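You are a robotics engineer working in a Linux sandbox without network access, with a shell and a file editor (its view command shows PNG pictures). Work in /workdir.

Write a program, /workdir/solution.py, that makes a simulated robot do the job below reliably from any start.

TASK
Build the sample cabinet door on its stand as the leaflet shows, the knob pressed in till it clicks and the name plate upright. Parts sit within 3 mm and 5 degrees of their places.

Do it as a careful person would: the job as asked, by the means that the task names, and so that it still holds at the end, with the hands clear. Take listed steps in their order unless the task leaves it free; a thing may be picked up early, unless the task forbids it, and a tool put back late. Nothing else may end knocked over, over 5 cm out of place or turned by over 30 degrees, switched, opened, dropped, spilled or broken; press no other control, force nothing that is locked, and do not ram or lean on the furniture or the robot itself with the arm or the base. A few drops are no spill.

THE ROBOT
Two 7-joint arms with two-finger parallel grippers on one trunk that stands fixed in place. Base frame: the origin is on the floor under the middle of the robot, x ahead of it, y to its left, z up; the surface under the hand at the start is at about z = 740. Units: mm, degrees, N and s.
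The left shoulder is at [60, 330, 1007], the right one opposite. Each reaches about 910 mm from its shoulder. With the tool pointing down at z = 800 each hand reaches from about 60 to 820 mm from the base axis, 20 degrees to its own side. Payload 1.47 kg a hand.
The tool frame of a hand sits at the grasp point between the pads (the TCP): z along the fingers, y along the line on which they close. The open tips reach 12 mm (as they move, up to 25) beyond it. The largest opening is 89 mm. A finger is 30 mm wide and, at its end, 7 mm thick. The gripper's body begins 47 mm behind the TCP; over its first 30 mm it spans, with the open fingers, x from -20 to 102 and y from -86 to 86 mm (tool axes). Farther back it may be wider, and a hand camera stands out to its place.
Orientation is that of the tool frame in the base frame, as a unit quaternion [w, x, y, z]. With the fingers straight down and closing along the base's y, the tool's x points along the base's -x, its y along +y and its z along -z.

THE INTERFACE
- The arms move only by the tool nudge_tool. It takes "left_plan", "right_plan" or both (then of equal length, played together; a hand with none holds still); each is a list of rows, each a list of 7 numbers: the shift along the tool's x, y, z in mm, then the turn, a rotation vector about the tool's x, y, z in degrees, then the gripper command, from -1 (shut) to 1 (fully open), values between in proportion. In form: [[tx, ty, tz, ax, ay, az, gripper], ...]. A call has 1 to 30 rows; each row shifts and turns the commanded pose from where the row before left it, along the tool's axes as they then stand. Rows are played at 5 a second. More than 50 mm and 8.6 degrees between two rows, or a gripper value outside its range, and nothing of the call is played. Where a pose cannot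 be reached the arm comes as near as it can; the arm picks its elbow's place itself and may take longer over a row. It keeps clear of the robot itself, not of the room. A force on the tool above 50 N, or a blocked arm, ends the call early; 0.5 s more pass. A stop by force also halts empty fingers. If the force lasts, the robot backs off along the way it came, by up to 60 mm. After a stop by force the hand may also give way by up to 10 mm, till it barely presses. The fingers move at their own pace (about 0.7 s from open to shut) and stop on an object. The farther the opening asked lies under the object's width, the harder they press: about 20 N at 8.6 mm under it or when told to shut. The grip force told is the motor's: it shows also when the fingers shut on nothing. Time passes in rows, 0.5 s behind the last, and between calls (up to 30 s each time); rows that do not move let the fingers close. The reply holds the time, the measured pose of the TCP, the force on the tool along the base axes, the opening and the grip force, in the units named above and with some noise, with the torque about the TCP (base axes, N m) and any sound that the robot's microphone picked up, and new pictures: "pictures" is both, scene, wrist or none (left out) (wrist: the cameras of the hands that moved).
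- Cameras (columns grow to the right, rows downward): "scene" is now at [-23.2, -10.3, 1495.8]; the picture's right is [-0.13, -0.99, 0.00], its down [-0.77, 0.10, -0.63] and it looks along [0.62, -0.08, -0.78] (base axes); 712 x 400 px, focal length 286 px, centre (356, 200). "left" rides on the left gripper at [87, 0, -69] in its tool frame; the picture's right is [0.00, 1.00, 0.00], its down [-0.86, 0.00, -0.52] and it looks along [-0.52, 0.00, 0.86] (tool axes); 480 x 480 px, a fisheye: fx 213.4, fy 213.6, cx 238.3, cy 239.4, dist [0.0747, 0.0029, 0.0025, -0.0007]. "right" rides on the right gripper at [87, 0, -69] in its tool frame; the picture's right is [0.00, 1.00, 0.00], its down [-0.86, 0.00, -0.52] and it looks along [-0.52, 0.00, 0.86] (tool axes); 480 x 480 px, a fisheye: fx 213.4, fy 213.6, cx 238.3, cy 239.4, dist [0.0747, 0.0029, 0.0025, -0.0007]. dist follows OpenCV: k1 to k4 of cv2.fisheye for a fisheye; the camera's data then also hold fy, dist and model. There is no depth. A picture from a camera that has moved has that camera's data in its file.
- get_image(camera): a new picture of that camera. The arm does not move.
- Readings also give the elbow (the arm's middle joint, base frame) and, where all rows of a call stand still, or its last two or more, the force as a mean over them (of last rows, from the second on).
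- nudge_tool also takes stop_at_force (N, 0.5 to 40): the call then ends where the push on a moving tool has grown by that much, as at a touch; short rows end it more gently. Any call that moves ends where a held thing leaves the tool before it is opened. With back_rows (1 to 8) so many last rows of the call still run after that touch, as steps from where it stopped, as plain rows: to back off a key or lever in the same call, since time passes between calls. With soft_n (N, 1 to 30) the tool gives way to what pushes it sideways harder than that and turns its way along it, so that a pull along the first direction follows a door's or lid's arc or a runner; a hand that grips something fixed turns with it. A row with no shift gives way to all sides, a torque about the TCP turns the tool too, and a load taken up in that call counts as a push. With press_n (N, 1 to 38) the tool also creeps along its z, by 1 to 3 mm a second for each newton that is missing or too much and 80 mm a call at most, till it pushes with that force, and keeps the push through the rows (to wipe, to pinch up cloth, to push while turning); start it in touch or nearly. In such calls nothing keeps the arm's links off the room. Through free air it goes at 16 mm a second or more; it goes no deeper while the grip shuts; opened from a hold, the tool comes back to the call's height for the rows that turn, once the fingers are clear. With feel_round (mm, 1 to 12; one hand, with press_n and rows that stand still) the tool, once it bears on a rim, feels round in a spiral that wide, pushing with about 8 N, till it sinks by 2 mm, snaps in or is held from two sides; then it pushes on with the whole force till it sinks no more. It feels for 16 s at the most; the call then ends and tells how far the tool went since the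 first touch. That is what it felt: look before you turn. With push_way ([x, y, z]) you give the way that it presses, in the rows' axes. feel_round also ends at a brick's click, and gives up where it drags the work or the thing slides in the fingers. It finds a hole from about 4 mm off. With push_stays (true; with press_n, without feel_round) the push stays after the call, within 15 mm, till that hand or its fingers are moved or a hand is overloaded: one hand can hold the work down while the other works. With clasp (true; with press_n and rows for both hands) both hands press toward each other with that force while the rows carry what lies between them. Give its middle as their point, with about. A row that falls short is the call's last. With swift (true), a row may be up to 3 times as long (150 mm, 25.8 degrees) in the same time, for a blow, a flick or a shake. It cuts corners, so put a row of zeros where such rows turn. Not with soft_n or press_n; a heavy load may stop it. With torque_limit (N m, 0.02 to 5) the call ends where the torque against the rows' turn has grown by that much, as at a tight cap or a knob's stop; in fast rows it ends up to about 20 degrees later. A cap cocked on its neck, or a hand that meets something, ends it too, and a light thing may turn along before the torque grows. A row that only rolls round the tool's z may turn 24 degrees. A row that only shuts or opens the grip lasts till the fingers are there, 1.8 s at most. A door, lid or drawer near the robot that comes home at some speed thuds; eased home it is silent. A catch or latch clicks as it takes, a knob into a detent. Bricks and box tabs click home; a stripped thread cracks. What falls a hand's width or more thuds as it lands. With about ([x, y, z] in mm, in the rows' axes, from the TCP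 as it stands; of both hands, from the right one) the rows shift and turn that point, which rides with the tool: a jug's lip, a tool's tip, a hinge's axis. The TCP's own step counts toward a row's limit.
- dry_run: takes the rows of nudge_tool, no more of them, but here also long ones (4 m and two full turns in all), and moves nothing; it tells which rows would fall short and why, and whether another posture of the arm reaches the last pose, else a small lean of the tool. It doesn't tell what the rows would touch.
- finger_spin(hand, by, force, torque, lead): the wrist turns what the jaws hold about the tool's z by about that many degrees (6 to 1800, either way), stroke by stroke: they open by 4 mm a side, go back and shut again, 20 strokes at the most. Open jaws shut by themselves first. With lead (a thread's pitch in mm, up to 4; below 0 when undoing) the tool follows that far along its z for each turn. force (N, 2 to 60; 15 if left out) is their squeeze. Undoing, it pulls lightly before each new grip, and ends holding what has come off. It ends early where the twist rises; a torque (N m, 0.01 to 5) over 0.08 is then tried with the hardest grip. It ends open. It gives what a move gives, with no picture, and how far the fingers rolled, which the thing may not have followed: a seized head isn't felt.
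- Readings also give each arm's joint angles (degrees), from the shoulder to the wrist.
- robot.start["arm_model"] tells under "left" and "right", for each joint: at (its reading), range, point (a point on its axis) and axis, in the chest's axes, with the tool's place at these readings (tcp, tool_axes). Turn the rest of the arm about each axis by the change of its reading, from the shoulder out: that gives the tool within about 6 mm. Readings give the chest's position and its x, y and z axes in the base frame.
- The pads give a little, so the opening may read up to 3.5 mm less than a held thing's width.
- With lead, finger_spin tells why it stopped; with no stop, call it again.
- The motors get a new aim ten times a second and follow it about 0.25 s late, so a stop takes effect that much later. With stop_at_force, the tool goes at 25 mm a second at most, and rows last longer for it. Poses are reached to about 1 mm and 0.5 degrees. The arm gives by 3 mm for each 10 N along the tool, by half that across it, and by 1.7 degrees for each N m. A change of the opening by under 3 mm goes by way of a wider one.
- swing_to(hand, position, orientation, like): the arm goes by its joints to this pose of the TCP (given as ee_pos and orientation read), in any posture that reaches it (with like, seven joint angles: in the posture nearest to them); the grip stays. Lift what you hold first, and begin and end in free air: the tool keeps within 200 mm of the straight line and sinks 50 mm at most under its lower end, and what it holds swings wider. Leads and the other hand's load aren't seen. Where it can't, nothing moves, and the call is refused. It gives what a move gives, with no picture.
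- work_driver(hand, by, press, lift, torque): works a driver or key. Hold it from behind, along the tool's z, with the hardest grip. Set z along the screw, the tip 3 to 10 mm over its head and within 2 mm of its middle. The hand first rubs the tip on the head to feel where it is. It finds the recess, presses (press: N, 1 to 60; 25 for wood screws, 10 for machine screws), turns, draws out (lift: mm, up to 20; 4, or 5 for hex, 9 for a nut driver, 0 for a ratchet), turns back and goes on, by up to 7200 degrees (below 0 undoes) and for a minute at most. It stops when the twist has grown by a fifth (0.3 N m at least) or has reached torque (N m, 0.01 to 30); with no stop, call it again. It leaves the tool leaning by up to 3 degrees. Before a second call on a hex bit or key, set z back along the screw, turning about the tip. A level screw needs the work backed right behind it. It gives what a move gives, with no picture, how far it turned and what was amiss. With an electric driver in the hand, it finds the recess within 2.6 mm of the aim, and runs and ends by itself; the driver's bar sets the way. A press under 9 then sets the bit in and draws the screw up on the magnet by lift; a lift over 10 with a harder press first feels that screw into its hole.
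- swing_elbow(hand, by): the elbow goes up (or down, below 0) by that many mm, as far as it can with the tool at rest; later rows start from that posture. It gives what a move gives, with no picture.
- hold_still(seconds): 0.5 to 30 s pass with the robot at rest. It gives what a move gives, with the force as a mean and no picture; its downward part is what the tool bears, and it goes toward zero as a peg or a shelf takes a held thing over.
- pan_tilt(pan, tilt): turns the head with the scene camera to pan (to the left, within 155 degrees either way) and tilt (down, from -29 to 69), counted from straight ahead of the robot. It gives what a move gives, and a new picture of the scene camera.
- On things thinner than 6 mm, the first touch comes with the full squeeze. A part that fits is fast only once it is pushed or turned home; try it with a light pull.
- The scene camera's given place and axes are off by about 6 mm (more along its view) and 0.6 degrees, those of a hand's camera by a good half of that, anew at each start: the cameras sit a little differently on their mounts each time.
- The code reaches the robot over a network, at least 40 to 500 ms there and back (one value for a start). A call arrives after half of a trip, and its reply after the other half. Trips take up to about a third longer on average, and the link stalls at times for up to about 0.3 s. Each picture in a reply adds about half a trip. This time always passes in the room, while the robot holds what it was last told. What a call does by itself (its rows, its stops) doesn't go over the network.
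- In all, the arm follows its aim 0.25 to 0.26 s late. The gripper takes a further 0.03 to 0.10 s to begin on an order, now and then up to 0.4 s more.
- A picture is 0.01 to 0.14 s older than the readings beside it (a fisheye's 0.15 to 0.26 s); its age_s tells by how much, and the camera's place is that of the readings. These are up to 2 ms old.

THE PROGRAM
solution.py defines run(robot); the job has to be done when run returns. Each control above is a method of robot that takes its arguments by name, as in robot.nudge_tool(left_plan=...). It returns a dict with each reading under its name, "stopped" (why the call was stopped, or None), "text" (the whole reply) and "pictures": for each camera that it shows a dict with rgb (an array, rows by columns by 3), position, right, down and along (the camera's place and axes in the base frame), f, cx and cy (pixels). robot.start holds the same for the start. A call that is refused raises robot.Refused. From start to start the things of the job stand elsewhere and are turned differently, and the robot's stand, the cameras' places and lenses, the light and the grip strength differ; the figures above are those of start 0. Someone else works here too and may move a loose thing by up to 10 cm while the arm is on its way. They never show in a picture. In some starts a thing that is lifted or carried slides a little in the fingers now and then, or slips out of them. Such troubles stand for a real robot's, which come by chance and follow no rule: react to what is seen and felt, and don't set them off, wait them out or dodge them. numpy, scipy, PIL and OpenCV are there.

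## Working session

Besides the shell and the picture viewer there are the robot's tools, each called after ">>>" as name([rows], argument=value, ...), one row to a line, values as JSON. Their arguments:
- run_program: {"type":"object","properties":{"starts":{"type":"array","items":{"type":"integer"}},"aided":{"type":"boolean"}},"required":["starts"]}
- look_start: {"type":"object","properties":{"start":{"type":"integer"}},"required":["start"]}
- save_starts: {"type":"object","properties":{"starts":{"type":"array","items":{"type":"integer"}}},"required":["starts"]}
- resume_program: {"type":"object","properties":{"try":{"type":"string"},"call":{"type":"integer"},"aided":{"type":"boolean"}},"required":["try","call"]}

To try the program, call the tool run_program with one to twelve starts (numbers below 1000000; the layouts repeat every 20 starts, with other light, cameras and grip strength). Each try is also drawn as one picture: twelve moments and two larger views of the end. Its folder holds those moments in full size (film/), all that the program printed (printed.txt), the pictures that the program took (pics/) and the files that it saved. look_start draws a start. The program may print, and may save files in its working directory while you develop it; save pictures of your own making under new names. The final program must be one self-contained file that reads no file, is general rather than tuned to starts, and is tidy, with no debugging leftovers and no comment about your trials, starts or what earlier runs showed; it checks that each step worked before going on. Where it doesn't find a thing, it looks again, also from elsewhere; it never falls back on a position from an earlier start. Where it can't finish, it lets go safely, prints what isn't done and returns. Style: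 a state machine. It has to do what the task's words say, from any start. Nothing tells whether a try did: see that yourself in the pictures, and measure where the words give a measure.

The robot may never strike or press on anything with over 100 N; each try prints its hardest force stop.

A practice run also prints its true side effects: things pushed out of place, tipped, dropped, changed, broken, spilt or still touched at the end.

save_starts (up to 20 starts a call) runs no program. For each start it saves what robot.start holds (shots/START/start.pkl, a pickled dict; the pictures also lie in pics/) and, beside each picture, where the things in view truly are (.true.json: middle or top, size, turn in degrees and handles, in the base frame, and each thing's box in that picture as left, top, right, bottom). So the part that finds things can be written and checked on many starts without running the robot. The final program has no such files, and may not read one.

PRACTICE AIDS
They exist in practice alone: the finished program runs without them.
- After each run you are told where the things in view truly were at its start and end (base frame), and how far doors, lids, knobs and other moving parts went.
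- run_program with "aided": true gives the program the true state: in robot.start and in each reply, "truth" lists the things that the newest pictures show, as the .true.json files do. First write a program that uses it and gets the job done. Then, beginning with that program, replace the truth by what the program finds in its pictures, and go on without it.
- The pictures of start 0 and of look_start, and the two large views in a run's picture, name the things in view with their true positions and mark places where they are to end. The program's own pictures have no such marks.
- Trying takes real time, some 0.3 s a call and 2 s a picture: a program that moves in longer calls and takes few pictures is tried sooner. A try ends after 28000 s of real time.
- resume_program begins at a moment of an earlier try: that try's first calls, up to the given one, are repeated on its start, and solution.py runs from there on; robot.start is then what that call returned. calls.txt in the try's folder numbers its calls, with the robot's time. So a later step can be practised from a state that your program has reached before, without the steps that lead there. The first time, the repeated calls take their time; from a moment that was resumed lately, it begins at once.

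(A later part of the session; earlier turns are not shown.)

```bash
cd /workdir/dev; cat vision.py find.py rig.py
```

```text
# ---------------------------------------------------------------- pictures and edge fitting

def grown(blocks, by):
    return blocks + vec(0, 0, 0, 0, by)[:, None]


class View:
    """One picture, its lens, where camera and hands were, and the robot's solids that stood in its way."""

    def __init__(self, name, data, mount, tools, blocks):
        self.name, self.mount, self.tools, self.blocks = name, mount, tools, blocks
        self.image = data['rgb'].astype(np.float32)
        self.given = pose(data['position'], np.column_stack([data['right'], data['down'], data['along']]))
        self.focal = vec(data['f'], data.get('fy', data['f']))
        self.centre = vec(data['cx'], data['cy'])
        self.dist = data.get('dist')

    @property
    def T(self):
        return self.given @ pose(self.mount[:3], rot(self.mount[3:]))

    def pixel(self, C):
        """Pixels of points given in the camera's frame."""
        if self.dist is None:
            return self.centre + self.focal * C[..., :2] / np.maximum(C[..., 2:], 1.0)
        r = np.hypot(C[..., 0], C[..., 1]) + 1e-9
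        a = np.arctan2(r, C[..., 2])
        k, s = self.dist, a * a
        scale = a * (1 + s * (k[0] + s * (k[1] + s * (k[2] + s * k[3])))) / r
        return self.centre + self.focal * C[..., :2] * scale[..., None]

    def project(self, P):
        return self.pixel(apply(inv(self.T), P))

    def inside(self, uv):
        """Which pixels show the room; a hand camera has a round picture with the palm at its foot."""
        h, w = self.image.shape[:2]
        ok = (uv > 3).all(-1) & (uv[..., 0] < w - 4) & (uv[..., 1] < h - 4)
        if self.dist is not None:
            ok &= (norm(uv - self.centre) < 258) & (uv[..., 1] < 362)
        return ok

    def sample(self, uv, image=None):
        image = self.image if image is None else image
        grid = uv.reshape(-1, uv.shape[-2], 2).astype(np.float32)
        out = cv2.remap(image, grid, None, cv2.INTER_LINEAR, borderMode=cv2.BORDER_REPLICATE)
        return out.reshape(uv.shape[:-1] + image.shape[2:])

    def visible(self, P, bodies=()):
        """Which points are in the picture and hidden neither by these bodies nor by the robot."""
        blocks = [grown(self.blocks, 1.5)] + [grown(b.solids(self.tools), -0.15) for b in bodies]
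        ok = self.inside(self.project(P))
        ok[ok] = unhidden(self.T[:3, 3], P[ok], np.vstack(blocks))
        return ok


class Track:
    """The edges found in one view near those of one body."""

    KEPT = 3

    def __init__(self, view, body, others, reach):
        self.view, self.body = view, body
        shape, T = body.shape, body.placed(view.tools)
        P = apply(T, shape.points)
        uv = view.project(P)
        way = view.project(P + shape.ways @ T[:3, :3].T) - uv
        size = norm(way)
        ok = view.visible(P, [body] + [b for b in others if b is not body]) & (size > 0.12)
        self.points, uv, way = shape.points[ok], uv[ok], unit(way[ok])
        self.weight = np.minimum(size[ok], 1.0)
        self.normal = np.column_stack([-way[:, 1], way[:, 0]])
        if not ok.any():
            return
        steps = np.arange(-reach - 1.5, reach + 1.51, 0.5)
        line = uv[:, None] + steps[:, None] * self.normal[:, None]
        profile = np.mean([view.sample(line + s * way[:, None]) for s in (-1.5, -0.5, 0.5, 1.5)], axis=0)
        slope = norm(profile[:, 3:] - profile[:, :-3])
        level = norm(profile[:, 3:] + profile[:, :-3]) / 2
        steps = (steps[3:] + steps[:-3]) / 2
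        a, b, c = slope[:, :-2], slope[:, 1:-1], slope[:, 2:]
        contrast = np.where((b > a) & (b >= c), b / (level[:, 1:-1] + 40), 0)
        place = steps[1:-1] + 0.25 * (a - c) / np.minimum(a - 2 * b + c, -1e-6)
        best = np.argsort(-contrast, axis=1)[:, :self.KEPT]
        contrast = np.take_along_axis(contrast, best, 1)
        self.strength = np.clip((contrast - 0.025) / 0.1, 0, 1) * np.sqrt(contrast / (contrast[:, :1] + 1e-6))
        self.found = np.take_along_axis(place, best, 1) + (uv * self.normal).sum(1)[:, None]

    def linearise(self, scale):
        """Misses (px), weights, and their slopes by the body's and the camera's six motions."""
        view = self.view
        M = inv(view.T) @ self.body.placed(view.tools)
        C = apply(M, self.points)
        at = (view.pixel(C) * self.normal).sum(1)
        slope = np.column_stack([((view.pixel(C + 0.1 * e) * self.normal).sum(1) - at) * 10 for e in (X, Y, Z)])
        misses = self.found - at[:, None]
        weights = self.strength / (1 + (misses / scale) ** 2) ** 2
        pick = weights.argmax(1)[:, None]
        own = slope @ M[:3, :3]
        by_body = np.hstack([own, np.radians(np.cross(self.points, own))])
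        by_camera = -np.hstack([slope, np.radians(np.cross(C, slope))])
        miss, weight = np.take_along_axis(misses, pick, 1)[:, 0], np.take_along_axis(weights, pick, 1)[:, 0]
        return miss, weight * self.weight, by_body, by_camera


def fit(jobs, others=(), reaches=(6, 3, 2), mounts=()):
    """Moves bodies (and camera mounts) till their edges lie on those in the pictures.

    jobs: (body, views, motions); the columns of motions are the likely moves of the body in its
    own frame. Sets how much of each body's edges is in sight (seen) and what share was found (support).
    """
    mount_moves = np.diag([3.0, 3.0, 4.0, 0.4, 0.4, 0.4])
    edges = np.cumsum([0] + [m.shape[1] for _, _, m in jobs] + [6] * len(mounts))
    spans = [slice(a, b) for a, b in zip(edges, edges[1:])]
    total = np.concatenate([np.zeros(edges[len(jobs)])] + [mount / np.diag(mount_moves) for mount in mounts])
    others = list(others) + [b for b, _, _ in jobs if b not in others]
    for reach in reaches:
        tracks = [(k, Track(v, b, others, reach)) for k, (b, views, _) in enumerate(jobs) for v in views]
        tracks = [(k, t) for k, t in tracks if len(t.points)]
        for scale in (reach * 0.7, reach * 0.5, reach * 0.4, reach * 0.4):
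            H, g = np.eye(len(total)), -total
            for k, track in tracks:
                miss, weight, by_body, by_camera = track.linearise(scale)
                J = np.zeros((len(miss), len(total)))
                J[:, spans[k]] = by_body @ jobs[k][2]
                for mount, span in zip(mounts, spans[len(jobs):]):
                    if mount is track.view.mount:
                        J[:, span] = by_camera @ mount_moves
                weight = weight / scale ** 2
                H, g = H + J.T @ (J * weight[:, None]), g + J.T @ (weight * miss)
            step = np.linalg.solve(H, g)
            total = total + step
            for (body, _, motions), span in zip(jobs, spans):
                move = motions @ step[span]
                body.T = body.T @ pose(move[:3], rot(move[3:]))
            for mount, span in zip(mounts, spans[len(jobs):]):
                mount += mount_moves @ step[span]
    for k, (body, _, _) in enumerate(jobs):
        mine = [t for n, t in tracks if n == k]
        body.seen = sum(t.weight.sum() for t in mine)
        body.support = sum(t.linearise(1.5)[1].sum() for t in mine) / max(body.seen, 1e-6)


def moves(T, shift, turn, centre=None):
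    """Likely motions of a body at T: mm along and degrees about the axes of the frame that T is given in."""
    R, arm = T[:3, :3].T, np.zeros(3) if centre is None else T[:3, 3] - centre
    columns = [np.r_[R @ e, 0, 0, 0] * s for e, s in zip((X, Y, Z), shift) if s]
    columns += [np.r_[R @ np.radians(np.cross(e, arm)), R @ e] * a for e, a in zip((X, Y, Z), turn) if a]
    return np.column_stack(columns)


def table_moves(T, shift=10.0, turn=5.0):
    """Likely motions of a body that rests on something level."""
    return moves(T, (shift, shift, 0), (0, 0, turn))


# ---------------------------------------------------------------- finding things

BINS = 12


def open_sight(view, bodies):
    """A mask of the pixels that show neither the robot nor these bodies."""
    h, w = view.image.shape[:2]
    mask = view.inside(np.dstack(np.meshgrid(np.arange(w), np.arange(h))).astype(float)).astype(np.uint8)
    lattice = np.array(np.meshgrid(*[np.linspace(-1, 1, 5)] * 3)).reshape(3, -1).T
    for s in np.vstack([grown(view.blocks, 2.0)] + [b.solids(view.tools) for b in bodies]):
        C = apply(inv(view.T), s[0] + (lattice * s[4]) @ s[1:4])
        C = C[C[:, 2] > 0.2 * norm(C)]
        if len(C) > 2:
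            cv2.fillConvexPoly(mask, cv2.convexHull(view.pixel(C).round().astype(np.int32)), 0)
    return mask


def tone(picture):
    r, g, b = np.moveaxis(np.log(picture + 6), -1, 0)
    return np.stack([(r + g + b) / 3, r - b, g - (r + b) / 2], -1)


def table_tone(view):
    """The table's colour in this picture: that of the bluer half of what shows of its middle."""
    P = np.dstack(np.meshgrid(np.arange(220, 740, 8.0), np.arange(-550, 350, 8.0), TABLE)).reshape(-1, 3)
    P = P[view.visible(P)]
    if len(P) < 50:
        return vec(4.5, -0.5, 0.0)
    tones = tone(view.sample(view.project(P)[None])[0])
    return np.median(tones[tones[:, 1] < np.percentile(tones[:, 1], 10) + 0.2], axis=0)


def template(shape, rest, spacing):
    """What shows of a resting shape from above: points on its edges, their ways, points on its faces, their tones."""
    def along(length, fewest, most):
        n = int(np.clip(length / spacing, fewest, most))
        return (np.arange(n) + 0.5) / n

    edges, faces = [], []
    for a, b in apply(rest, shape.lines):
        if abs(unit(b - a)[2]) < 0.93:
            edges += [np.r_[a + t * (b - a), unit(b - a)] for t in along(norm(b - a), 2, 10)]
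    for (low, high), colour in zip(shape.boxes, shape.tones):
        for k in np.nonzero(np.abs(rest[2, :3]) > 0.25)[0]:
            shares = [[float(rest[2, k] > 0)] if i == k else 0.1 + 0.8 * along(high[i] - low[i], 1, 5) for i in range(3)]
            faces += [np.r_[apply(rest, low + t * (high - low)), colour] for t in np.reshape(np.meshgrid(*shares), (3, -1)).T]
    blocks = grown(solids(rest, shape.boxes)[0], 0.4)
    edges, faces = (rows[unhidden(Z * 1e5, rows[:, :3] + Z * 2, blocks)] for rows in map(np.array, (edges, faces)))
    return edges[:, :3], edges[:, 3:], faces[:, :3], faces[:, 3].astype(int)


class TopView:
    """Pictures laid onto level planes over a patch of the table, to search them for shapes."""

    def __init__(self, views, x, y, cell, hidden=(), blur=0):
        self.views, self.cell, self.blur = views, cell, blur
        self.xs, self.ys = np.arange(*x, cell), np.arange(*y, cell)
        self.masks = [open_sight(v, hidden) for v in views]
        self.tables = [table_tone(v).astype(np.float32) for v in views]
        self.layers = {}

    def layer(self, z):
        """At height z: how plainly an edge runs through each place (by direction, then in any), and each tone's match."""
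        if z in self.layers:
            return self.layers[z]
        P = np.dstack(np.meshgrid(self.xs, self.ys, z, indexing='ij'))
        count = np.full(P.shape[:2], 0.02, np.float32)
        total = count * np.float32([0.35] * (BINS + 1) + [0.5] * len(TONES))[:, None, None]
        for view, mask, table in zip(self.views, self.masks, self.tables):
            C = apply(inv(view.T), P)
            uv = cv2.resize(view.pixel(C).astype(np.float32), None, fx=2, fy=2)
            shown = cv2.erode(view.sample(uv, mask), np.ones((7, 7), np.uint8))[::2, ::2] * (C[..., 2] > 0)
            weight = (shown * 500 * max(view.T[2, 3] - z, 0) / (C * C).sum(2)).astype(np.float32)
            picture = tone(cv2.resize(view.sample(uv), P.shape[1::-1], interpolation=cv2.INTER_AREA)) - table
            gx, gy = (cv2.Sobel(picture[..., :2], -1, *order) / 4 for order in ((0, 1), (1, 0)))
            xx, yy, xy = (gx * gx).sum(2), (gy * gy).sum(2), (gx * gy).sum(2)
            strength = np.clip((np.sqrt(xx + yy) - 0.06) / 0.2, 0, 1)
            for k, a in enumerate(np.arange(BINS + 1, dtype=np.float32) * 2 * np.pi / BINS):
                match = (np.cos(a) * (yy - xx) - np.sin(a) * 2 * xy) / (xx + yy + 1e-6)
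                edge = strength * np.clip((match - 0.55) / 0.3, 0, 1) if k < BINS else strength * 0.7
                total[k] += cv2.dilate(edge, np.ones((2 * self.blur + 1,) * 2, np.uint8)) * weight
            for k, (middle, spread) in enumerate(TONES):
                total[BINS + 1 + k] += weight / (1 + (np.maximum(np.abs(picture - middle) / spread - 0.7, 0) ** 2).sum(2)) ** 2
            count += weight
        self.layers[z] = total / count
        return self.layers[z]

    def mean(self, P, channels, i, j):
        """The mean of the layers' channels under the points P, moved to each of the places i, j."""
        total = 0
        for (x, y, z), k in zip(P, channels):
            rows = np.clip(i + round(x / self.cell), 0, len(self.xs) - 1)
            columns = np.clip(j + round(y / self.cell), 0, len(self.ys) - 1)
            total = total + self.layer(4 * round(z / 4))[k].take(rows * len(self.ys) + columns)
        return total / len(P)

    def search(self, shape, rest, yaws, n=3):
        """The n best places of a shape that rests so, turned by one of these angles, as (score, pose)."""
        edges, ways, faces, tones = template(shape, rest, 2.5 * self.cell)
        best, turn = np.zeros((2, len(self.xs), len(self.ys)))
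        i, j = np.indices(best.shape).reshape(2, -1)
        near = np.argsort(norm(faces[:, :2]))[:5]
        likely = ndimage.maximum_filter(self.mean(faces[near], BINS + 1 + tones[near], i, j).reshape(best.shape), 3).ravel()
        keep = np.argsort(-likely)[:20000]
        i, j = i[keep], j[keep]
        for yaw in yaws:
            R = rot(Z, yaw)
            bins = np.round((np.arctan2(ways[:, 1], ways[:, 0]) + np.radians(yaw)) / np.pi * BINS).astype(int) % BINS
            score = self.mean(edges @ R.T, np.where(np.abs(ways[:, 2]) > 0.4, BINS, bins), i, j)
            score *= 0.25 + 0.75 * self.mean(faces @ R.T, BINS + 1 + tones, i, j)
            better = score > best[i, j]
            best[i[better], j[better]], turn[i[better], j[better]] = score[better], yaw
        smooth = best + 0.1 * cv2.blur(best, (5, 5))
        i, j = np.nonzero(smooth == ndimage.maximum_filter(smooth, 7))
        return [(best[i[k], j[k]], flat_pose(self.xs[i[k]], self.ys[j[k]], 0, turn[i[k], j[k]]) @ rest)
                for k in np.argsort(-smooth[i, j])[:n]]


def yaw_range(shape, cell, low, high):
    """Angles in steps that move a shape's corners by about a cell and a half."""
    radius = norm(shape.corners - shape.middle).max()
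    return np.linspace(low, high, int((high - low) / min(15, np.degrees(1.5 * cell / radius))) + 2)


# ---------------------------------------------------------------- the robot

class Trouble(Exception):
    """A step did not go as planned."""


class Rig:
    """The robot's controls, its latest readings, and how its cameras sit on their mounts."""

    def __init__(self, robot):
        self.robot, self.now = robot, robot.start
        chest = pose(self.now['chest position'], np.array(self.now['chest axes']).T)
        self.chains = {h: Chain(self.now['arm_model'][h], chest) for h in HANDS}
        self.orders = {h: 1.0 for h in HANDS}
        self.aims = {h: self.tool(h) for h in HANDS}
        self.mounts = {name: np.zeros(6) for name in (*HANDS, 'scene')}

    def call(self, control, **arguments):
        try:
            self.now = getattr(self.robot, control)(**arguments)
        except self.robot.Refused as refusal:
            raise Trouble(f'{control} was refused: {refusal}')
        return self.now

    def tool(self, hand):
        w, x, y, z = self.now[f'{hand}_orientation']
        return pose(self.now[f'{hand}_ee_pos'], Rotation.from_quat([x, y, z, w]).as_matrix())

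    def joints(self, hand):
        return vec(*self.now[f'{hand}_joint angles'])

    def opening(self, hand):
        return float(np.clip(self.now[f'{hand}_opening'], 0, WIDEST))

    def arm(self, hand):
        """The solids of one arm and its hand as they stand."""
        links = self.chains[hand].forward(self.joints(hand))[1][0]
        return np.vstack([solids(self.tool(hand), hand_boxes(self.opening(hand)))[0], links])

    def play(self, hand, steps, **options):
        rows = [[*map(float, step), self.orders[hand]] for step in steps]
        return self.call('nudge_tool', **{f'{hand}_plan': rows}, **options)

    def line(self, hand, T, step=20.0, **options):
        """Moves the tool straight from its last aim to T. False if a force stopped it."""
        start = self.aims[hand]
        distance, angle = gap(start, T)
        n = int(max(distance / step, angle / 6)) + 1
        way = [blend(start, T, t) for t in np.linspace(0, 1, n + 1)]
        steps = [np.r_[D[:3, 3], rotvec(D[:3, :3])] for D in (inv(a) @ b for a, b in zip(way, way[1:]))]
        stopped = any(self.play(hand, steps[k:k + 30], **options)['stopped'] for k in range(0, n, 30))
        self.aims[hand] = self.tool(hand) if stopped else T
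        return not stopped

    def shift(self, hand, d, step=20.0, **options):
        return self.line(hand, shifted(self.aims[hand], d), step, **options)

    def settle(self, hand, T, within=0.5):
        """Moves to T through free air, and corrects the aim till the tool reads as there."""
        self.line(hand, T)
        for _ in range(3):
            distance, angle = gap(self.tool(hand), T)
            if distance < within and angle < 0.25:
                break
            self.aims[hand] = blend(T, self.tool(hand), 0.8)
            self.line(hand, T)

    def swing(self, hand, T, q):
        x, y, z, w = Rotation.from_matrix(T[:3, :3]).as_quat()
        stopped = self.call('swing_to', hand=hand, position=T[:3, 3].tolist(), orientation=[w, x, y, z], like=q.tolist())['stopped']
        self.aims[hand] = self.tool(hand) if stopped else T
        if stopped:
            raise Trouble(f'the {hand} arm was stopped on its way')

    def grip(self, hand, opening):
        self.orders[hand] = float(np.clip(2 * opening / WIDEST - 1, -1, 1))
        self.play(hand, [np.zeros(6)])

    def press(self, hand, way, force, rows=5, **options):
        """Creeps along way till the tool pushes with this force."""
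        way = self.tool(hand)[:3, :3].T @ way
        self.play(hand, np.zeros((rows, 6)), press_n=force, push_way=way.tolist(), **options)
        self.aims[hand] = self.tool(hand)

    def force(self, hand):
        return vec(*self.call('hold_still', seconds=1.0)[f'{hand}_mean force'])

    def look(self, camera):
        self.call('hold_still', seconds=0.5)
        return self.view(camera, self.robot.get_image(camera=camera)['pictures'][camera])

    def view(self, camera, data):
        blocks = [solids(self.tool(h), finger_boxes(self.opening(h)))[0] if h == camera else self.arm(h) for h in HANDS]
        return View(camera, data, self.mounts[camera], {h: self.tool(h) for h in HANDS}, np.vstack(blocks))
```

```bash
cd /workdir/dev; cat job.py aid.py truth.py dv.py mk.sh t4.py t5.py t2.py x2.py lay.py; ls /workdir /workdir/tries* /workdir/runs* 2>/dev/null
```

```text
# ---------------------------------------------------------------- the job

SIDE = {'left': 1, 'right': -1}
OTHER = {'left': 'right', 'right': 'left'}
UNKNOWN = Shape('unknown', [PAINT], [box(150, 1100, -900, 900, TABLE, TABLE + 250)], rim(1, 1, 0))


PROBES = [(0, 0), (0, 0)] + [(r * np.cos(a), r * np.sin(a)) for r, n in ((1, 6), (2, 10)) for a in np.arange(n) * 2 * np.pi / n]


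def log(*a):
    print(*[np.round(x, 2) if isinstance(x, (np.ndarray, float)) else x for x in a])


class Builder:
    """The state machine. Each state is a method that returns the next state."""

    def __init__(self, robot):
        self.rig = Rig(robot)
        self.bodies = {}
        self.planner = Planner(self.rig.chains, self.bodies)
        self.todo = list(STEPS)
        self.barred = []

    def run(self):
        state = self.survey
        while state:
            state = state()

    @property
    def step(self):
        return self.todo[0]

    @property
    def part(self):
        return self.bodies[self.step.part]

    @property
    def stand(self):
        return self.bodies['stand']

    @property
    def way(self):
        return self.stand.T[:3, :3] @ self.step.way

    # ---- moving about

    def travel(self, hand, stretch):
        """Takes a hand along a free route to the start of a stretch."""
        rig, chain = self.rig, self.rig.chains[hand]
        load = next((b for b in self.bodies.values() if b.hand == hand), None)
        obstacles = np.vstack([self.planner.obstacles(), grown(rig.arm(OTHER[hand]), 10)])
        path = self.planner.route(hand, rig.joints(hand), stretch.q, hand_boxes(rig.opening(hand)), load, obstacles)
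        if path is None:
            raise Trouble(f'no free route for the {hand} hand')
        stops = [q for a, b in zip(path, path[1:]) for q in np.linspace(a, b, int(np.abs(a - b)[:6].max() / 45) + 2)[1:]]
        for k, (q, T) in enumerate(zip(stops, [*chain.forward(stops)[0][:-1], stretch.T])):
            rig.swing(hand, T, q)
            if np.abs(rig.joints(hand) - q).max() > 8: log('  posture off', rig.joints(hand) - q)
            if load and rig.opening(hand) < 2:
                raise Trouble('dropped')

    def go(self, hand, T):
        """Takes a hand to T if that is free and in reach."""
        obstacles = self.planner.obstacles()
        free = clearance(solids(T, hand_boxes(self.rig.opening(hand))), obstacles)[0] > 25
        stretch = free and self.planner.stretch(hand, [T], obstacles)
        if stretch:
            self.travel(hand, stretch)
        return bool(stretch)

    def park(self, hand):
        T = downward((230, 430 * SIDE[hand], 1100), 60 * SIDE[hand])
        if gap(self.rig.tool(hand), T)[0] > 20:
            self.go(hand, T)

    # ---- states

    def survey(self):
        rig = self.rig
        self.bodies['unknown'] = Body(UNKNOWN, np.eye(4))
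        for hand in HANDS:
            self.park(hand)
        rig.call('pan_tilt', pan=-6, tilt=54)
        views = [rig.view('scene', rig.now['pictures']['scene'])]
        for hand, side in SIDE.items():
            for x, y, yaw, lean in ((400, 220, 0, 0), (500, 20, 90, -10), (480, 200, 190, -10)):
                if self.go(hand, downward((x, side * y - 70, 1050), side * yaw, lean)):
                    views.append(rig.look(hand))
            self.park(hand)
        del self.bodies['unknown']
        self.bodies.update(self.detect(views))
        for hand, side in SIDE.items():
            for yaw in (10, 100, 190):
                for x, y, z in ((430, 30, 890), (400, -20, 890), (370, -60, 900), (330, 0, 920), (400, 30, 1020)):
                    if self.go(hand, downward((x, side * y - 70, z), side * yaw)):
                        views.append(rig.look(hand))
                        break
            self.park(hand)
        marks = [self.bodies[n] for n in ('stand', 'stile holder', 'panel holder', 'crown', 'lower rail', 'upper rail', 'plain stile', 'drilled stile', 'panel')]
        fit([(b, views, table_moves(b.T)) for b in marks], self.bodies.values(), (8, 5, 3, 2), list(rig.mounts.values()))
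        log('mounts', *rig.mounts.values(), vec(*[b.support for b in marks]))
        return self.plan

    def plan(self):
        if not self.todo:
            return self.finish
        step, part = self.step, self.part
        goals = [(self.stand.T @ step.seat @ turn, 0) for turn in part.shape.turns]
        cost, self.pick, self.delivery = self.planner.direct(part, goals, self.way, step.travel, step.slide, self.barred)
        if not self.pick:
            raise Trouble('no grasp')
        self.grasp = self.delivery.grasp
        self.hand = self.grasp.hand
        self.seat = inv(self.stand.T) @ self.delivery.goal
        log('==', step.part, self.hand, self.grasp.width, cost, 'lean', lean_cost(part.T @ self.grasp.G) * 25, lean_cost(self.delivery.goal @ self.grasp.G) * 25, 't', self.rig.now['time'])
        return self.reach

    def reach(self):
        rig, hand, part = self.rig, self.hand, self.part
        self.park(OTHER[hand])
        self.travel(hand, self.pick.stretch)
        rig.grip(hand, self.pick.opening)
        before = part.T
        fit([(part, [rig.look(hand)], table_moves(part.T))], self.bodies.values())
        log('  seen', part.T[:3, 3] - before[:3, 3], gap(before, part.T)[1], part.support, part.seen)
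        return self.take

    def take(self):
        rig, hand, part = self.rig, self.hand, self.part
        T = part.T @ self.grasp.G
        rig.line(hand, shifted(T, -30 * T[:3, 2]))
        if not rig.line(hand, T, 5, stop_at_force=6):
            raise Trouble('blocked')
        rig.settle(hand, T, 0.9)
        held = inv(rig.tool(hand)) @ part.T
        rig.grip(hand, 0)
        if abs(rig.opening(hand) - self.grasp.width) > 3.5:
            raise Trouble('missed')
        part.T, part.hand = shifted(inv(self.grasp.G), (held - inv(self.grasp.G))[:3, 3] * (1, 0, 1)), hand
        rig.shift(hand, LIFT * Z, 6)
        self.sight()
        return self.carry

    def sight(self, stand=0.0):
        """Looks how the part lies in the hand, and where the stand is."""
        part, view = self.part, self.rig.look(self.hand)
        jobs = [(part, [view], moves(part.T, (2, 0.5, 2), (0.7, 2, 0.7), np.zeros(3)))]
        if stand:
            jobs.append((self.stand, [view], table_moves(self.stand.T, stand, stand / 3)))
        a, b = part.T, self.stand.T
        fit(jobs, self.bodies.values(), (5, 3, 2))
        D = part.T @ inv(a)
        log('  held', D[:3, 3], rotvec(D[:3, :3]), part.support, *(('stand', (inv(b) @ self.stand.T)[:2, 3], yaw_of(inv(b) @ self.stand.T), self.stand.support, self.stand.seen) if stand else ()))

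    def carry(self):
        self.travel(self.hand, self.delivery.stretch)
        return self.align

    def home(self, short=0.0):
        """The tool's pose when the part is so far short of its seat."""
        return shifted(self.stand.T @ self.seat @ inv(self.part.T), -short * self.way)

    def rel(self, tag):
        D = inv(self.stand.T) @ self.rig.tool(self.hand) @ self.part.T @ inv(self.seat)
        log('  ', tag, apply(D, self.seat[:3, 3]) - self.seat[:3, 3], rotvec(D[:3, :3]), self.rig.now[self.hand + '_contact_force'], self.rig.now['time'])

    def short(self):
        return (self.home()[:3, 3] - self.rig.tool(self.hand)[:3, 3]) @ self.way

    def align(self):
        rig, hand, travel = self.rig, self.hand, self.step.travel
        self.sight(5.0)
        rig.line(hand, self.home(travel + 6))
        self.sight(1.5)
        return self.enter

    def enter(self):
        rig, hand, travel = self.rig, self.hand, self.step.travel
        R = self.stand.T[:3, :3]
        for k, (u, v) in enumerate(PROBES):
            offset = R @ (u * X + v * np.cross(X, self.step.way))
            rig.settle(hand, shifted(self.home(travel + 3), offset))
            self.rel('aligned')
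            rig.shift(hand, self.way * (3 + min(10, travel)), 1.5, stop_at_force=3)
            self.rel('entered')
            if self.short() < travel - min(5, travel / 2):
                return self.insert
            rig.shift(hand, -self.way * 4)
            if k % 4 == 0:
                self.sight(1.0)
        raise Trouble('no entry')

    def insert(self):
        rig, hand, end = self.rig, self.hand, self.delivery.short
        while self.short() > end + 1:
            before = self.short()
            rig.shift(hand, self.way * min(80, before - end), 4, stop_at_force=6)
            self.rel('on')
            if self.short() > before - 2:
                break
        if not end:
            rig.press(hand, self.way, 12)
            self.rel('pressed')
            log('    f', rig.force(hand))
            rig.shift(hand, -2.5 * self.way)
            log('    f', rig.force(hand))
        return self.release

    def release(self):
        rig, hand, part = self.rig, self.hand, self.part
        depth = self.step.travel - self.short()
        rig.grip(hand, slack(self.grasp.width))
        rig.shift(hand, -(BACK_OFF + max(0, depth - 60)) * rig.tool(hand)[:3, 2])
        part.T, part.hand = self.stand.T @ self.seat, None
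        view = rig.look(hand)
        fit([(part, [view], moves(part.T, (2, 2, 2), (1, 1, 1)))], self.bodies.values(), (4, 3, 2))
        D = inv(self.stand.T) @ part.T @ inv(self.seat)
        log('   sits', apply(D, self.seat[:3, 3]) - self.seat[:3, 3], rotvec(D[:3, :3]), part.support, part.seen)
        self.stand.shape = self.stand.shape.joined(part.shape, self.seat)
        del self.bodies[self.todo.pop(0).part]
        return self.plan

    def finish(self):
        for hand in HANDS:
            self.park(hand)


def run(robot):
    Builder(robot).run()


import pickle
np.set_printoptions(precision=2, suppress=True, linewidth=200)
SHOTS = []; TRUTH = {}
_call = Rig.call; _view = Rig.view
def call(self, control, **kw):
    r = _call(self, control, **kw)
    ex = {k: v for k, v in r.items() if not k.startswith(('left_', 'right_', 'chest', 'head', 'stopped in')) and k not in ('text', 'time', 'truth', 'pictures') and v and 'allow' not in k}
    if 'as much as was asked' in str(ex.get('stopped')): del ex['stopped']
    if ex: print('   !', control, {k[-30:]: (v[-70:] if isinstance(v, str) else v) for k, v in ex.items()})
    return r
def look(self, camera):
    self.call('hold_still', seconds=0.5)
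    g = self.robot.get_image(camera=camera); self.truth = g.get('truth')
    return self.view(camera, g['pictures'][camera])
def view(self, camera, data):
    v = _view(self, camera, data); tr = getattr(self, 'truth', None) or self.now.get('truth') or []; self.truth = None
    if isinstance(tr, dict): tr = tr['things']
    for t in tr: TRUTH[t['name'], t.get('tilt', 0) > 90 and 'rail' in t['name']] = t
    import traceback
    SHOTS.append(dict(tag='/'.join(f.name for f in traceback.extract_stack()[-5:-1] if f.name not in ('look', 'run')), name=camera, data=data, tools=v.tools, blocks=v.blocks, truth=tr, time=self.now['time'],
                      mount=v.mount.copy(), bodies={k: (b.shape.name, b.shape.boxes, b.shape.lines, b.T.copy(), b.hand) for k, b in BUILDER[0].bodies.items()}))
    return v
Rig.call, Rig.look, Rig.view = call, look, view
BUILDER = []
def detect(self, views):
    B = true_bodies(TRUTH.values()); S = B['stand'].T
    if 'leaflet' not in B: print('no leaflet truth')
    B.setdefault('leaflet', Body(LEAFLET, flat_pose(max(760, S[0, 3] + 200), S[1, 3] - 50, 740, -90) @ pose((0, -80, 0), rot(X, -27))))
    return B
if not hasattr(Builder, 'detect'): Builder.detect = detect
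def run(robot):
    b = Builder(robot); BUILDER.append(b)
    try: experiment(b) if 'experiment' in globals() else b.run()
    except Trouble as e: print('TROUBLE', e)
    finally: pickle.dump(SHOTS, open('shots.pkl', 'wb'))
def true_bodies(things):
    B={}; th={}
    for t in things:
        n=t['name']
        if n=='door rail': n='upper rail' if t['tilt']>90 else 'lower rail'
        th[n]=t
    def at(t,shape,tilt=0):
        R=rot(Z,t['yaw'])@rot(X,tilt); return Body(shape,pose(vec(*t['centre'])-R@shape.middle,R))
    for n,k,sh in (('sample stand','stand',STAND),('stile holder','stile holder',STILE_HOLDER),('panel holder','panel holder',PANEL_HOLDER),('plain stile','plain stile',PLAIN),('drilled stile','drilled stile',DRILLED),
                   ('lower rail','lower rail',RAIL),('door panel','panel',PANEL),('crown moulding','crown',CROWN),('name plate','name plate',PLATE)):
        if n in th: B[k]=at(th[n],sh)
    if 'upper rail' in th: B['upper rail']=at(th['upper rail'],RAIL,180)
    if 'square knob' in th: B['knob']=at(th['square knob'],KNOB,th['square knob']['tilt'])
    if 'panel holder' not in B and 'panel' in B: B['panel holder']=Body(PANEL_HOLDER,B['panel'].T@pose((0,-35,-8)))
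    if 'panel' not in B and 'panel holder' in B: B['panel']=Body(PANEL,B['panel holder'].T@pose((0,35,8)))
    if 'name plate' not in B and 'panel holder' in B: B['name plate']=Body(PLATE,B['panel holder'].T@pose((0,-40,8)))
    if 'stile holder' in B:
        B.setdefault('plain stile',Body(PLAIN,B['stile holder'].T@pose((33,58.4,8)))); B.setdefault('drilled stile',Body(DRILLED,B['stile holder'].T@pose((-33,5,8))))
    if 'leaflet' in th:
        t=th['leaflet']; B['leaflet']=Body(LEAFLET,flat_pose(*t['centre'][:2],740,t['yaw'])@pose((0,-80,0),rot(X,-27)))
    return B
import sys,glob,pickle,os,time
sys.path.insert(0,'/workdir/dev')
for _f in [f for f in ('head','geo','shapes','kin','plan','vision','find','rig','job') if os.path.exists('/workdir/dev/%s.py'%f)]:
    exec(compile(open('/workdir/dev/%s.py'%_f).read(),_f+'.py','exec'))
exec(open('/workdir/dev/truth.py').read())
from view import save,grid,ticks,gam
np.set_printoptions(precision=2,suppress=True,linewidth=160)
def qR(q): return Rotation.from_quat([*q[1:],q[0]]).as_matrix()
def rect(v,o,u,w_,W,H,s,g=0.6):
    U,Vv=np.meshgrid((np.arange(int(W*s))+.5)/s-W/2,(np.arange(int(H*s))+.5)/s-H/2)
    P=np.array(o,float)+U[...,None]*np.array(u,float)+Vv[...,None]*np.array(w_,float)
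    m=v.project(P).astype(np.float32)
    return ticks(gam(np.clip(cv2.remap(v.image,m,None,cv2.INTER_CUBIC),0,255),g),W,H,s,5 if W<=100 else 10)
def overlay(v,bodies,s=2,crop=None,g=0.7,others=()):
    im=gam(np.clip(cv2.resize(v.image,None,fx=s,fy=s,interpolation=cv2.INTER_CUBIC),0,255),g); allp=[]
    for b in bodies:
        P=apply(b.placed(v.tools),b.shape.points); ok=v.visible(P,list(bodies)+list(others))
        uv=(v.project(P[ok])+0.5)*s-0.5; allp.append(uv)
        for p in uv: cv2.circle(im,(int(round(p[0]*16)),int(round(p[1]*16))),12,(255,0,0),-1,cv2.LINE_AA,4)
    if crop:
        c=np.vstack(allp).mean(0).astype(int) if len(np.vstack(allp)) else np.array(im.shape[1::-1])//2
        x0=int(np.clip(c[0]-crop//2,0,im.shape[1]-crop)); y0=int(np.clip(c[1]-crop//2,0,im.shape[0]-crop)); im=im[y0:y0+crop,x0:x0+crop]
    return im
def load(run):
    S=pickle.load(open(glob.glob('/workdir/runs/%03d_*/shots.pkl'%run)[0],'rb'))
    mounts={k:np.zeros(6) for k in ('left','right','scene')}; V=[]
    for d in S:
        v=View(d['name'],d['data'],mounts[d['name']],d['tools'],d['blocks']); v.tag=d['tag']; v.truth=d['truth']; v.time=d['time']; v.raw=d
        v.bodies=lambda d=d:{k:Body(reshape_(n,bx,ln),T.copy(),h) for k,(n,bx,ln,T,h) in d['bodies'].items()}
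        V.append(v)
    return V,mounts
def settled(V,mounts):
    for v in V: mounts[v.name][:]=v.raw['mount']

def reshape_(n,bx,ln):
    for sh in (STAND,PLAIN,DRILLED,RAIL,PANEL,CROWN,PLATE,KNOB,STILE_HOLDER,PANEL_HOLDER,LEAFLET):
        if sh.name==n and (n!='stand' or len(bx)==1): return sh
    return Shape(n,[BROWN]+[PAINT]*(len(bx)-1),bx,ln)
cd /workdir/dev; cat head.py geo.py shapes.py kin.py plan.py vision.py $(ls find.py 2>/dev/null) rig.py job.py > ../solution.py
[ "$1" = final ] || cat truth.py aid.py $@ >> ../solution.py
python3 -m py_compile ../solution.py
from dv import *
def truth_of(V):
    T={}
    for v in V[:7]:
        for t in v.truth: T[t['name'],t['tilt']>90 and 'rail' in t['name']]=t
    return true_bodies(T.values())
def show(name,c,B):
    o=[]
    for s,T in c:
        m=apply(T,B[name].shape.middle); d=min(norm((m-apply(B[k].T,B[k].shape.middle))[:2]) for k in B if B[k].shape is B[name].shape)
        o.append('%.2f%s'%(s,'*%.0f'%d if d<15 else '(%d,%d)'%tuple(m[:2])))
    return name+': '+' '.join(o)
if __name__=='__main__':
  for run in map(int,sys.argv[1:]):
    V,m=load(run); B=truth_of(V); S=V[:7]; t=time.time()
    top=TopView(S,(150,1000),(-720,480),4,blur=1)
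    for n,lo,hi in (('stand',0,360),('stile holder',0,180),('panel holder',0,180)):
        if n not in B: continue
        sh=B[n].shape; print(run,show(n,top.search(sh,sh.resting(rot(X,-27 if n=='leaflet' else 0)),yaw_range(sh,4,lo,hi),4),B),round(time.time()-t,1))
    if 'leaflet' in B: print(run,show('leaflet',TopView(S[:1],(550,1050),(-900,1100),6,blur=1).search(LEAFLET,LEAFLET.resting(rot(X,-27)),yaw_range(LEAFLET,6,-125,-55),5),B),round(time.time()-t,1))
    print([table_tone(v) for v in V[:30:2]])
    settled(V,m); top=TopView(S,(150,850),(-620,400),2.5)
    for n in ('stand','stile holder','panel holder','crown','lower rail','knob'):
        sh=B[n].shape; print(run,' fine',show(n,top.search(sh,sh.resting(np.eye(3)),yaw_range(sh,2.5,0,360 if n=='stand' else 180),4),B),round(time.time()-t,1))
from dv import *
from lay import things
def start_views(s):
    d=pickle.load(open(f'/workdir/shots/{s}/start.pkl','rb'))
    class R: start=d
    r=Rig(R); return [r.view(c,d['pictures'][c]) for c in ('scene','left','right')]
def lab(c):
    l=np.log(c+6); return np.stack([l.mean(-1),l[...,0]-l[...,2],l[...,1]-(l[...,0]+l[...,2])/2],-1)
if __name__=='__main__':
  out={}
  for s in range(20):
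    B=true_bodies(things(s))
    if not B: continue
    for v in start_views(s):
        P=np.dstack(np.meshgrid(np.arange(220,720,10.),np.arange(-550,350,10.),740)).reshape(-1,3); P=P[v.visible(P,B.values())]
        c=lab(v.sample(v.project(P)[None])[0]); t=np.median(c,0); out.setdefault('table',[]).append(t)
        out.setdefault('table lo',[]).append(np.percentile(c,5,0)-t); out.setdefault('table hi',[]).append(np.percentile(c,90,0)-t)
        for n,b in B.items():
            if n in('name plate','panel'): continue
            lo,hi=b.shape.corners.min(0),b.shape.corners.max(0); U=np.random.uniform(0.2,0.8,(200,3)); 
            if n=='leaflet': U[:,1]=-0.1
            else: U[:,2]=1.01 if b.T[2,2]>0 else -0.01
            P=apply(b.T,lo+U*(hi-lo)); P=P[v.visible(P,B.values())]
            if len(P)>80: out.setdefault(n,[]).append(np.median(lab(v.sample(v.project(P)[None])[0]),0)-t)
  for n,a in out.items(): print('%-14s'%n,len(a),*[np.percentile(np.array(a)[:,k],(2,20,50,80,98)) for k in range(3)])
from dv import *
from lay import things
for s in map(int,sys.argv[1:]):
    d=pickle.load(open(f'/workdir/shots/{s}/start.pkl','rb'))
    chest=pose(d['chest position'],np.array(d['chest axes']).T); chains={h:Chain(d['arm_model'][h],chest) for h in HANDS}
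    B=true_bodies(things(s))
    if 'stand' not in B: continue
    S=B['stand'].T
    B.setdefault('leaflet',Body(LEAFLET,flat_pose(max(760,S[0,3]+200),S[1,3]-50,740,-90)@pose((0,-80,0),rot(X,-27))))
    P=Planner(chains,B); out=[]
    for st in STEPS:
        if st.part not in B: out.append(st.part[:5]+' ?'); continue
        b=B[st.part]; t=time.time()
        c,pk,dl=P.direct(b,[(S@st.seat@u,0) for u in b.shape.turns],S[:3,:3]@st.way,st.travel,st.slide)
        if pk is None: out.append('%s NONE(%.0fs)'%(st.part[:5],time.time()-t)); b.T=S@st.seat; continue
        g=dl.grasp; t1=time.time()-t; t=time.time()
        up=P.stretch(g.hand,[shifted(b.T@g.G,LIFT*Z),b.T@g.G,pk.stretch.T],P.obstacles())
        r=P.route(g.hand,up.q,dl.stretch.q,hand_boxes(g.width),Body(b.shape,inv(g.G),g.hand),P.obstacles(b))
        out.append('%s %s%d %.1f l%d/%d%s r%s(%.0f,%.0fs)'%(st.part[:5],g.hand[0],g.width,c,round(lean_cost(b.T@g.G)*25),round(lean_cost(dl.goal@g.G)*25),' s%d'%dl.short if dl.short else '',len(r) if r is not None else 'X',t1,time.time()-t))
        b.T=dl.goal
    print(s,' | '.join(out),flush=True)
def experiment(b):
    b.todo=[s for s in b.todo if s.part in ('drilled stile','knob')]; state=b.survey
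    while not (state==b.enter and b.step.part=='knob'): state=state()
    r,h=b.rig,b.hand
    b.go('left',tool_pose((440,30,990),vec(0.4,-1,-0.5),-Z))
    r.settle(h,b.home(13)); b.rel('aligned')
    for k in range(16):
        r.shift(h,b.way*1.3); f=r.force(h); b.rel('step'); log('      f',f)
        if k in (3,9,15): r.look('left'); r.look(h)
        if norm(f)>20: break
    r.shift(h,-b.way*4); f=r.force(h); b.rel('back'); log('      f',f)
    r.grip(h,40); r.shift(h,-60*r.tool(h)[:3,2]); r.look(h); r.look('left')
import json,glob
import numpy as np
def things(s):
    th={}
    for f in glob.glob(f'/workdir/shots/{s}/pics/*.true.json'):
        for t in json.load(open(f))['things']:
            th[(t['name'],tuple(t['centre']))]=t
    return list(th.values())
if __name__=='__main__':
  for s in range(20):
    o=[]
    for n,k in (('sample stand','S'),('stile holder','SH'),('panel holder','PH'),('door rail','R'),('crown','C'),('knob','K')):
        for t in things(s):
            if n in t['name']: o.append('%s(%d,%d,%d%s)'%(k,t['centre'][0],t['centre'][1],t['yaw'],'' if abs(t['tilt'])<2 else ' t%d'%t['tilt']))
    print(s,' '.join(o))
/workdir:
__pycache__
dev
pics
runs
shots
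solution.py
start0
tab.py
v.png

/workdir/runs:
002_start1
003_start12
004_start12
005_start2
006_start2
007_start2
008_start2
009_start2
010_start2
011_start2
012_start11
013_start11
014_start14
015_start11
016_start11
```

```bash
cd /workdir/dev; sed -i 's/shown \* 500 \*/shown * 500.0 */' find.py; OMP_NUM_THREADS=1 python3 t4.py 11 14 16; python3 lay.py
```

```text
11 stand: 0.89*2 0.36(518,-20) 0.31(446,-160) 0.30(474,-152) 6.1
11 stile holder: 0.66*7 0.65(490,-292) 0.29(506,-720) 0.28(510,224) 7.6
11 panel holder: 0.70(510,168) 0.65*5 0.55(486,-276) 0.50(450,-304) 8.7
11 leaflet: 0.72*10 0.66(844,-816) 0.62(886,-852) 0.61(856,-882) 0.60(892,-894) 10.7
[array([ 4.52, -0.52,  0.03], dtype=float32), array([ 4.49, -0.57,  0.04], dtype=float32), array([ 4.46, -0.53,  0.03], dtype=float32), array([ 4.32, -0.57,  0.03], dtype=float32), array([ 4.37, -0.56,  0.04], dtype=float32), array([ 4.44, -0.51,  0.02], dtype=float32), array([ 4.62, -0.53,  0.03], dtype=float32), array([ 4.45, -0.6 ,  0.04], dtype=float32), array([ 4.44, -0.58,  0.04], dtype=float32), array([ 4.43, -0.61,  0.04], dtype=float32), array([ 4.63, -0.57,  0.05], dtype=float32), array([ 4.59, -0.57,  0.05], dtype=float32), array([ 4.49, -0.52,  0.03], dtype=float32), array([ 4.53, -0.56,  0.03], dtype=float32), array([ 4.61, -0.56,  0.03], dtype=float32)]
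11  fine stand: 0.79*2 0.55(520,-80) 0.37(477,-80) 0.27(475,-105) 21.8
11  fine stile holder: 0.55(490,-290) 0.54*2 0.43(492,-310) 0.36(520,147) 24.7
11  fine panel holder: 0.59*4 0.53(510,165) 0.39(490,-282) 0.36(465,-302) 26.5
11  fine crown: 0.90*2 0.35(280,-77) 0.25(795,-272) 0.24(275,-227) 29.2
11  fine lower rail: 0.68*1 0.55*0 0.49(722,-227) 0.36(680,-227) 30.9
11  fine knob: 0.68*1 0.40(522,-535) 0.38(525,-620) 0.33(510,-5) 31.2
14 stand: 0.88*1 0.35(578,52) 0.33(602,-96) 0.31(554,-96) 5.8
14 stile holder: 0.69*3 0.59(578,-252) 0.29(554,-676) 0.28(538,-676) 7.6
14 panel holder: 0.67(574,188) 0.63(578,-260) 0.28(554,-668) 0.24(766,76) 8.9
14 leaflet: 0.68*5 0.60(910,-780) 0.60(958,-888) 0.59(826,-24) 0.58(958,-828) 10.8
[array([ 4.62, -0.54,  0.02], dtype=float32), array([ 4.65, -0.59,  0.02], dtype=float32), array([ 4.7 , -0.58,  0.01], dtype=float32), array([ 4.74, -0.62,  0.02], dtype=float32), array([ 4.59, -0.55,  0.02], dtype=float32), array([ 4.74, -0.58,  0.02], dtype=float32), array([ 4.74, -0.62,  0.02], dtype=float32), array([ 4.65, -0.53,  0.02], dtype=float32), array([ 4.65, -0.59,  0.02], dtype=float32), array([ 4.62, -0.53,  0.02], dtype=float32), array([ 4.75, -0.63,  0.03], dtype=float32), array([ 4.74, -0.63,  0.03], dtype=float32), array([ 4.54, -0.52,  0.01], dtype=float32), array([ 4.74, -0.54,  0.01], dtype=float32), array([ 4.64, -0.55,  0.01], dtype=float32)]
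14  fine stand: 0.78*1 0.56(587,-25) 0.34(545,-30) 0.29(585,7) 22.0
14  fine stile holder: 0.60*2 0.42(595,-250) 0.39(592,-272) 0.38(577,180) 25.1
14  fine panel holder: 0.57(585,197) 0.51*2 0.45(565,-260) 0.44(607,202) 26.9
14  fine crown: 0.92*2 0.37(282,-40) 0.30(840,-95) 0.28(757,-105) 29.7
14  fine lower rail: 0.76*2 0.51*1 0.41(790,-167) 0.39(745,-167) 31.1
14  fine knob: 0.38(572,-560) 0.34(577,-575) 0.30(562,107) 0.30(575,-482) 31.3
16 stand: 0.90*1 0.37(522,-108) 0.35(558,-108) 0.35(486,-104) 5.5
16 stile holder: 0.67*9 0.62(534,-400) 0.33(882,424) 0.32(882,396) 7.2
16 panel holder: 0.67(566,24) 0.65*9 0.34(882,424) 0.32(874,392) 8.3
16 leaflet: 0.62(784,-210) 0.59(892,-900) 0.54(952,-888) 0.54(790,-174) 0.52(838,-894) 10.3
[array([ 4.51, -0.53,  0.03], dtype=float32), array([ 4.52, -0.47,  0.01], dtype=float32), array([ 4.5 , -0.54,  0.04], dtype=float32), array([ 4.46, -0.54,  0.04], dtype=float32), array([ 4.5 , -0.46,  0.01], dtype=float32), array([ 4.5 , -0.55,  0.04], dtype=float32), array([ 4.57, -0.5 ,  0.03], dtype=float32), array([ 4.31, -0.54,  0.03], dtype=float32), array([ 4.47, -0.52,  0.03], dtype=float32), array([ 4.34, -0.57,  0.04], dtype=float32)]
16  fine stand: 0.74*1 0.52(557,-180) 0.43(537,-157) 0.35(517,-180) 21.2
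16  fine stile holder: 0.54*0 0.45(530,-402) 0.38(530,-420) 0.34(595,7) 24.1
16  fine panel holder: 0.55*1 0.53(585,30) 0.47(575,17) 0.39(500,-410) 25.8
16  fine crown: 0.84*2 0.32(332,-255) 0.31(325,-127) 0.23(820,-222) 28.3
16  fine lower rail: 0.64*2 0.56*14 0.44*1 0.43(745,-312) 30.0
16  fine knob: 0.37(187,385) 0.36(187,397) 0.33(577,-552) 0.33(730,-257) 30.2
0 S(575,-127,-87) SH(579,84,-94) R(469,-364,89) R(444,-54,-96 t180) C(371,-55,96) K(698,2,64)
1 S(348,147,-98) SH(545,80,-102) PH(545,-296,-108) R(300,-314,0) R(390,-75,-92 t180) C(295,-149,-95) K(512,-92,103)
2 S(498,-82,-91) SH(523,163,-96) R(362,-290,-84) R(351,-45,-75 t180) C(276,-142,-92) K(397,183,136)
3 S(479,-129,-99) SH(546,100,-91) PH(453,-353,-96) R(289,45,103) R(365,-83,-88 t180) C(274,-172,106) K(392,49,-84)
4 S(531,-161,-91) SH(565,58,-85) PH(492,-398,-92) R(420,72,99) R(409,-131,-95 t180) C(336,-300,-89) K(428,-262,-160)
5 S(525,-122,100) SH(500,120,-90) PH(559,-357,-78) R(333,-301,77) R(367,-105,-93 t180) C(261,-116,-92) K(361,-2,-137)
6 
7 S(541,-93,91) SH(590,141,-100) PH(430,-309,-87) R(379,170,-171) R(423,-33,-87 t180) C(291,-146,-85) K(333,88,120)
8 S(523,-32,-91) SH(513,191,-103) PH(562,-267,-91) R(412,-265,8) R(411,1,-91 t180) C(314,-49,77) K(664,-44,-9)
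9 S(539,-229,90) SH(597,6,-98) PH(581,-459,-97) R(433,-436,-85) R(426,-145,-92 t180) C(345,-243,-97) K(656,-182,88)
10 S(469,-124,-94) SH(481,97,-98) R(414,-364,-109) R(364,-96,-96 t180) C(304,-155,-88) K(280,37,-29)
11 S(538,-181,-91) SH(595,30,-89) PH(531,-410,-90) R(419,-10,3) R(418,-116,-89 t180) C(328,-193,-87) K(467,134,37 t73)
12 S(517,-122,97) SH(528,92,-89) PH(544,-354,-98) R(349,-259,-55) R(368,-73,-83 t180) C(251,-55,93) K(687,132,-77 t180)
13 S(473,-120,-89) SH(472,97,-80) PH(418,-340,-90) R(303,-219,87) R(360,-103,-82 t180) C(237,-157,-96) K(611,-155,-146)
14 S(566,-27,-82) SH(597,199,-81) PH(594,-261,-94) R(361,-59,-100) R(417,16,-89 t180) C(283,-109,-89) K(485,180,-169 t73)
15 S(616,-82,175) SH(643,108,-95) PH(562,-325,-116) R(416,-127,-92) R(459,-61,-86 t180) C(347,-184,-82) K(395,55,125)
16 S(552,-166,-92) SH(562,48,-83) PH(571,-399,-100) R(377,-410,120) R(449,-112,-82 t180) C(344,-51,-103) K(665,-154,-108)
17 S(554,-171,-93) SH(581,51,-100) R(405,-363,-6) R(411,-106,-67 t180) C(313,-63,-101) K(420,78,-47)
18 S(471,-213,-95) SH(498,1,-96) PH(513,-446,-73) R(331,-249,-90) R(369,-208,-90 t180) C(232,-140,92) K(575,-189,-174)
19 S(515,-90,95) SH(397,129,-82) PH(558,-312,-96) R(399,-330,122) R(371,-43,-85 t180) C(268,-150,-97) K(460,238,147 t73)
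```

```bash
cd /workdir/dev
sh mk.sh x2.py && echo ok
```

```text
ok
```

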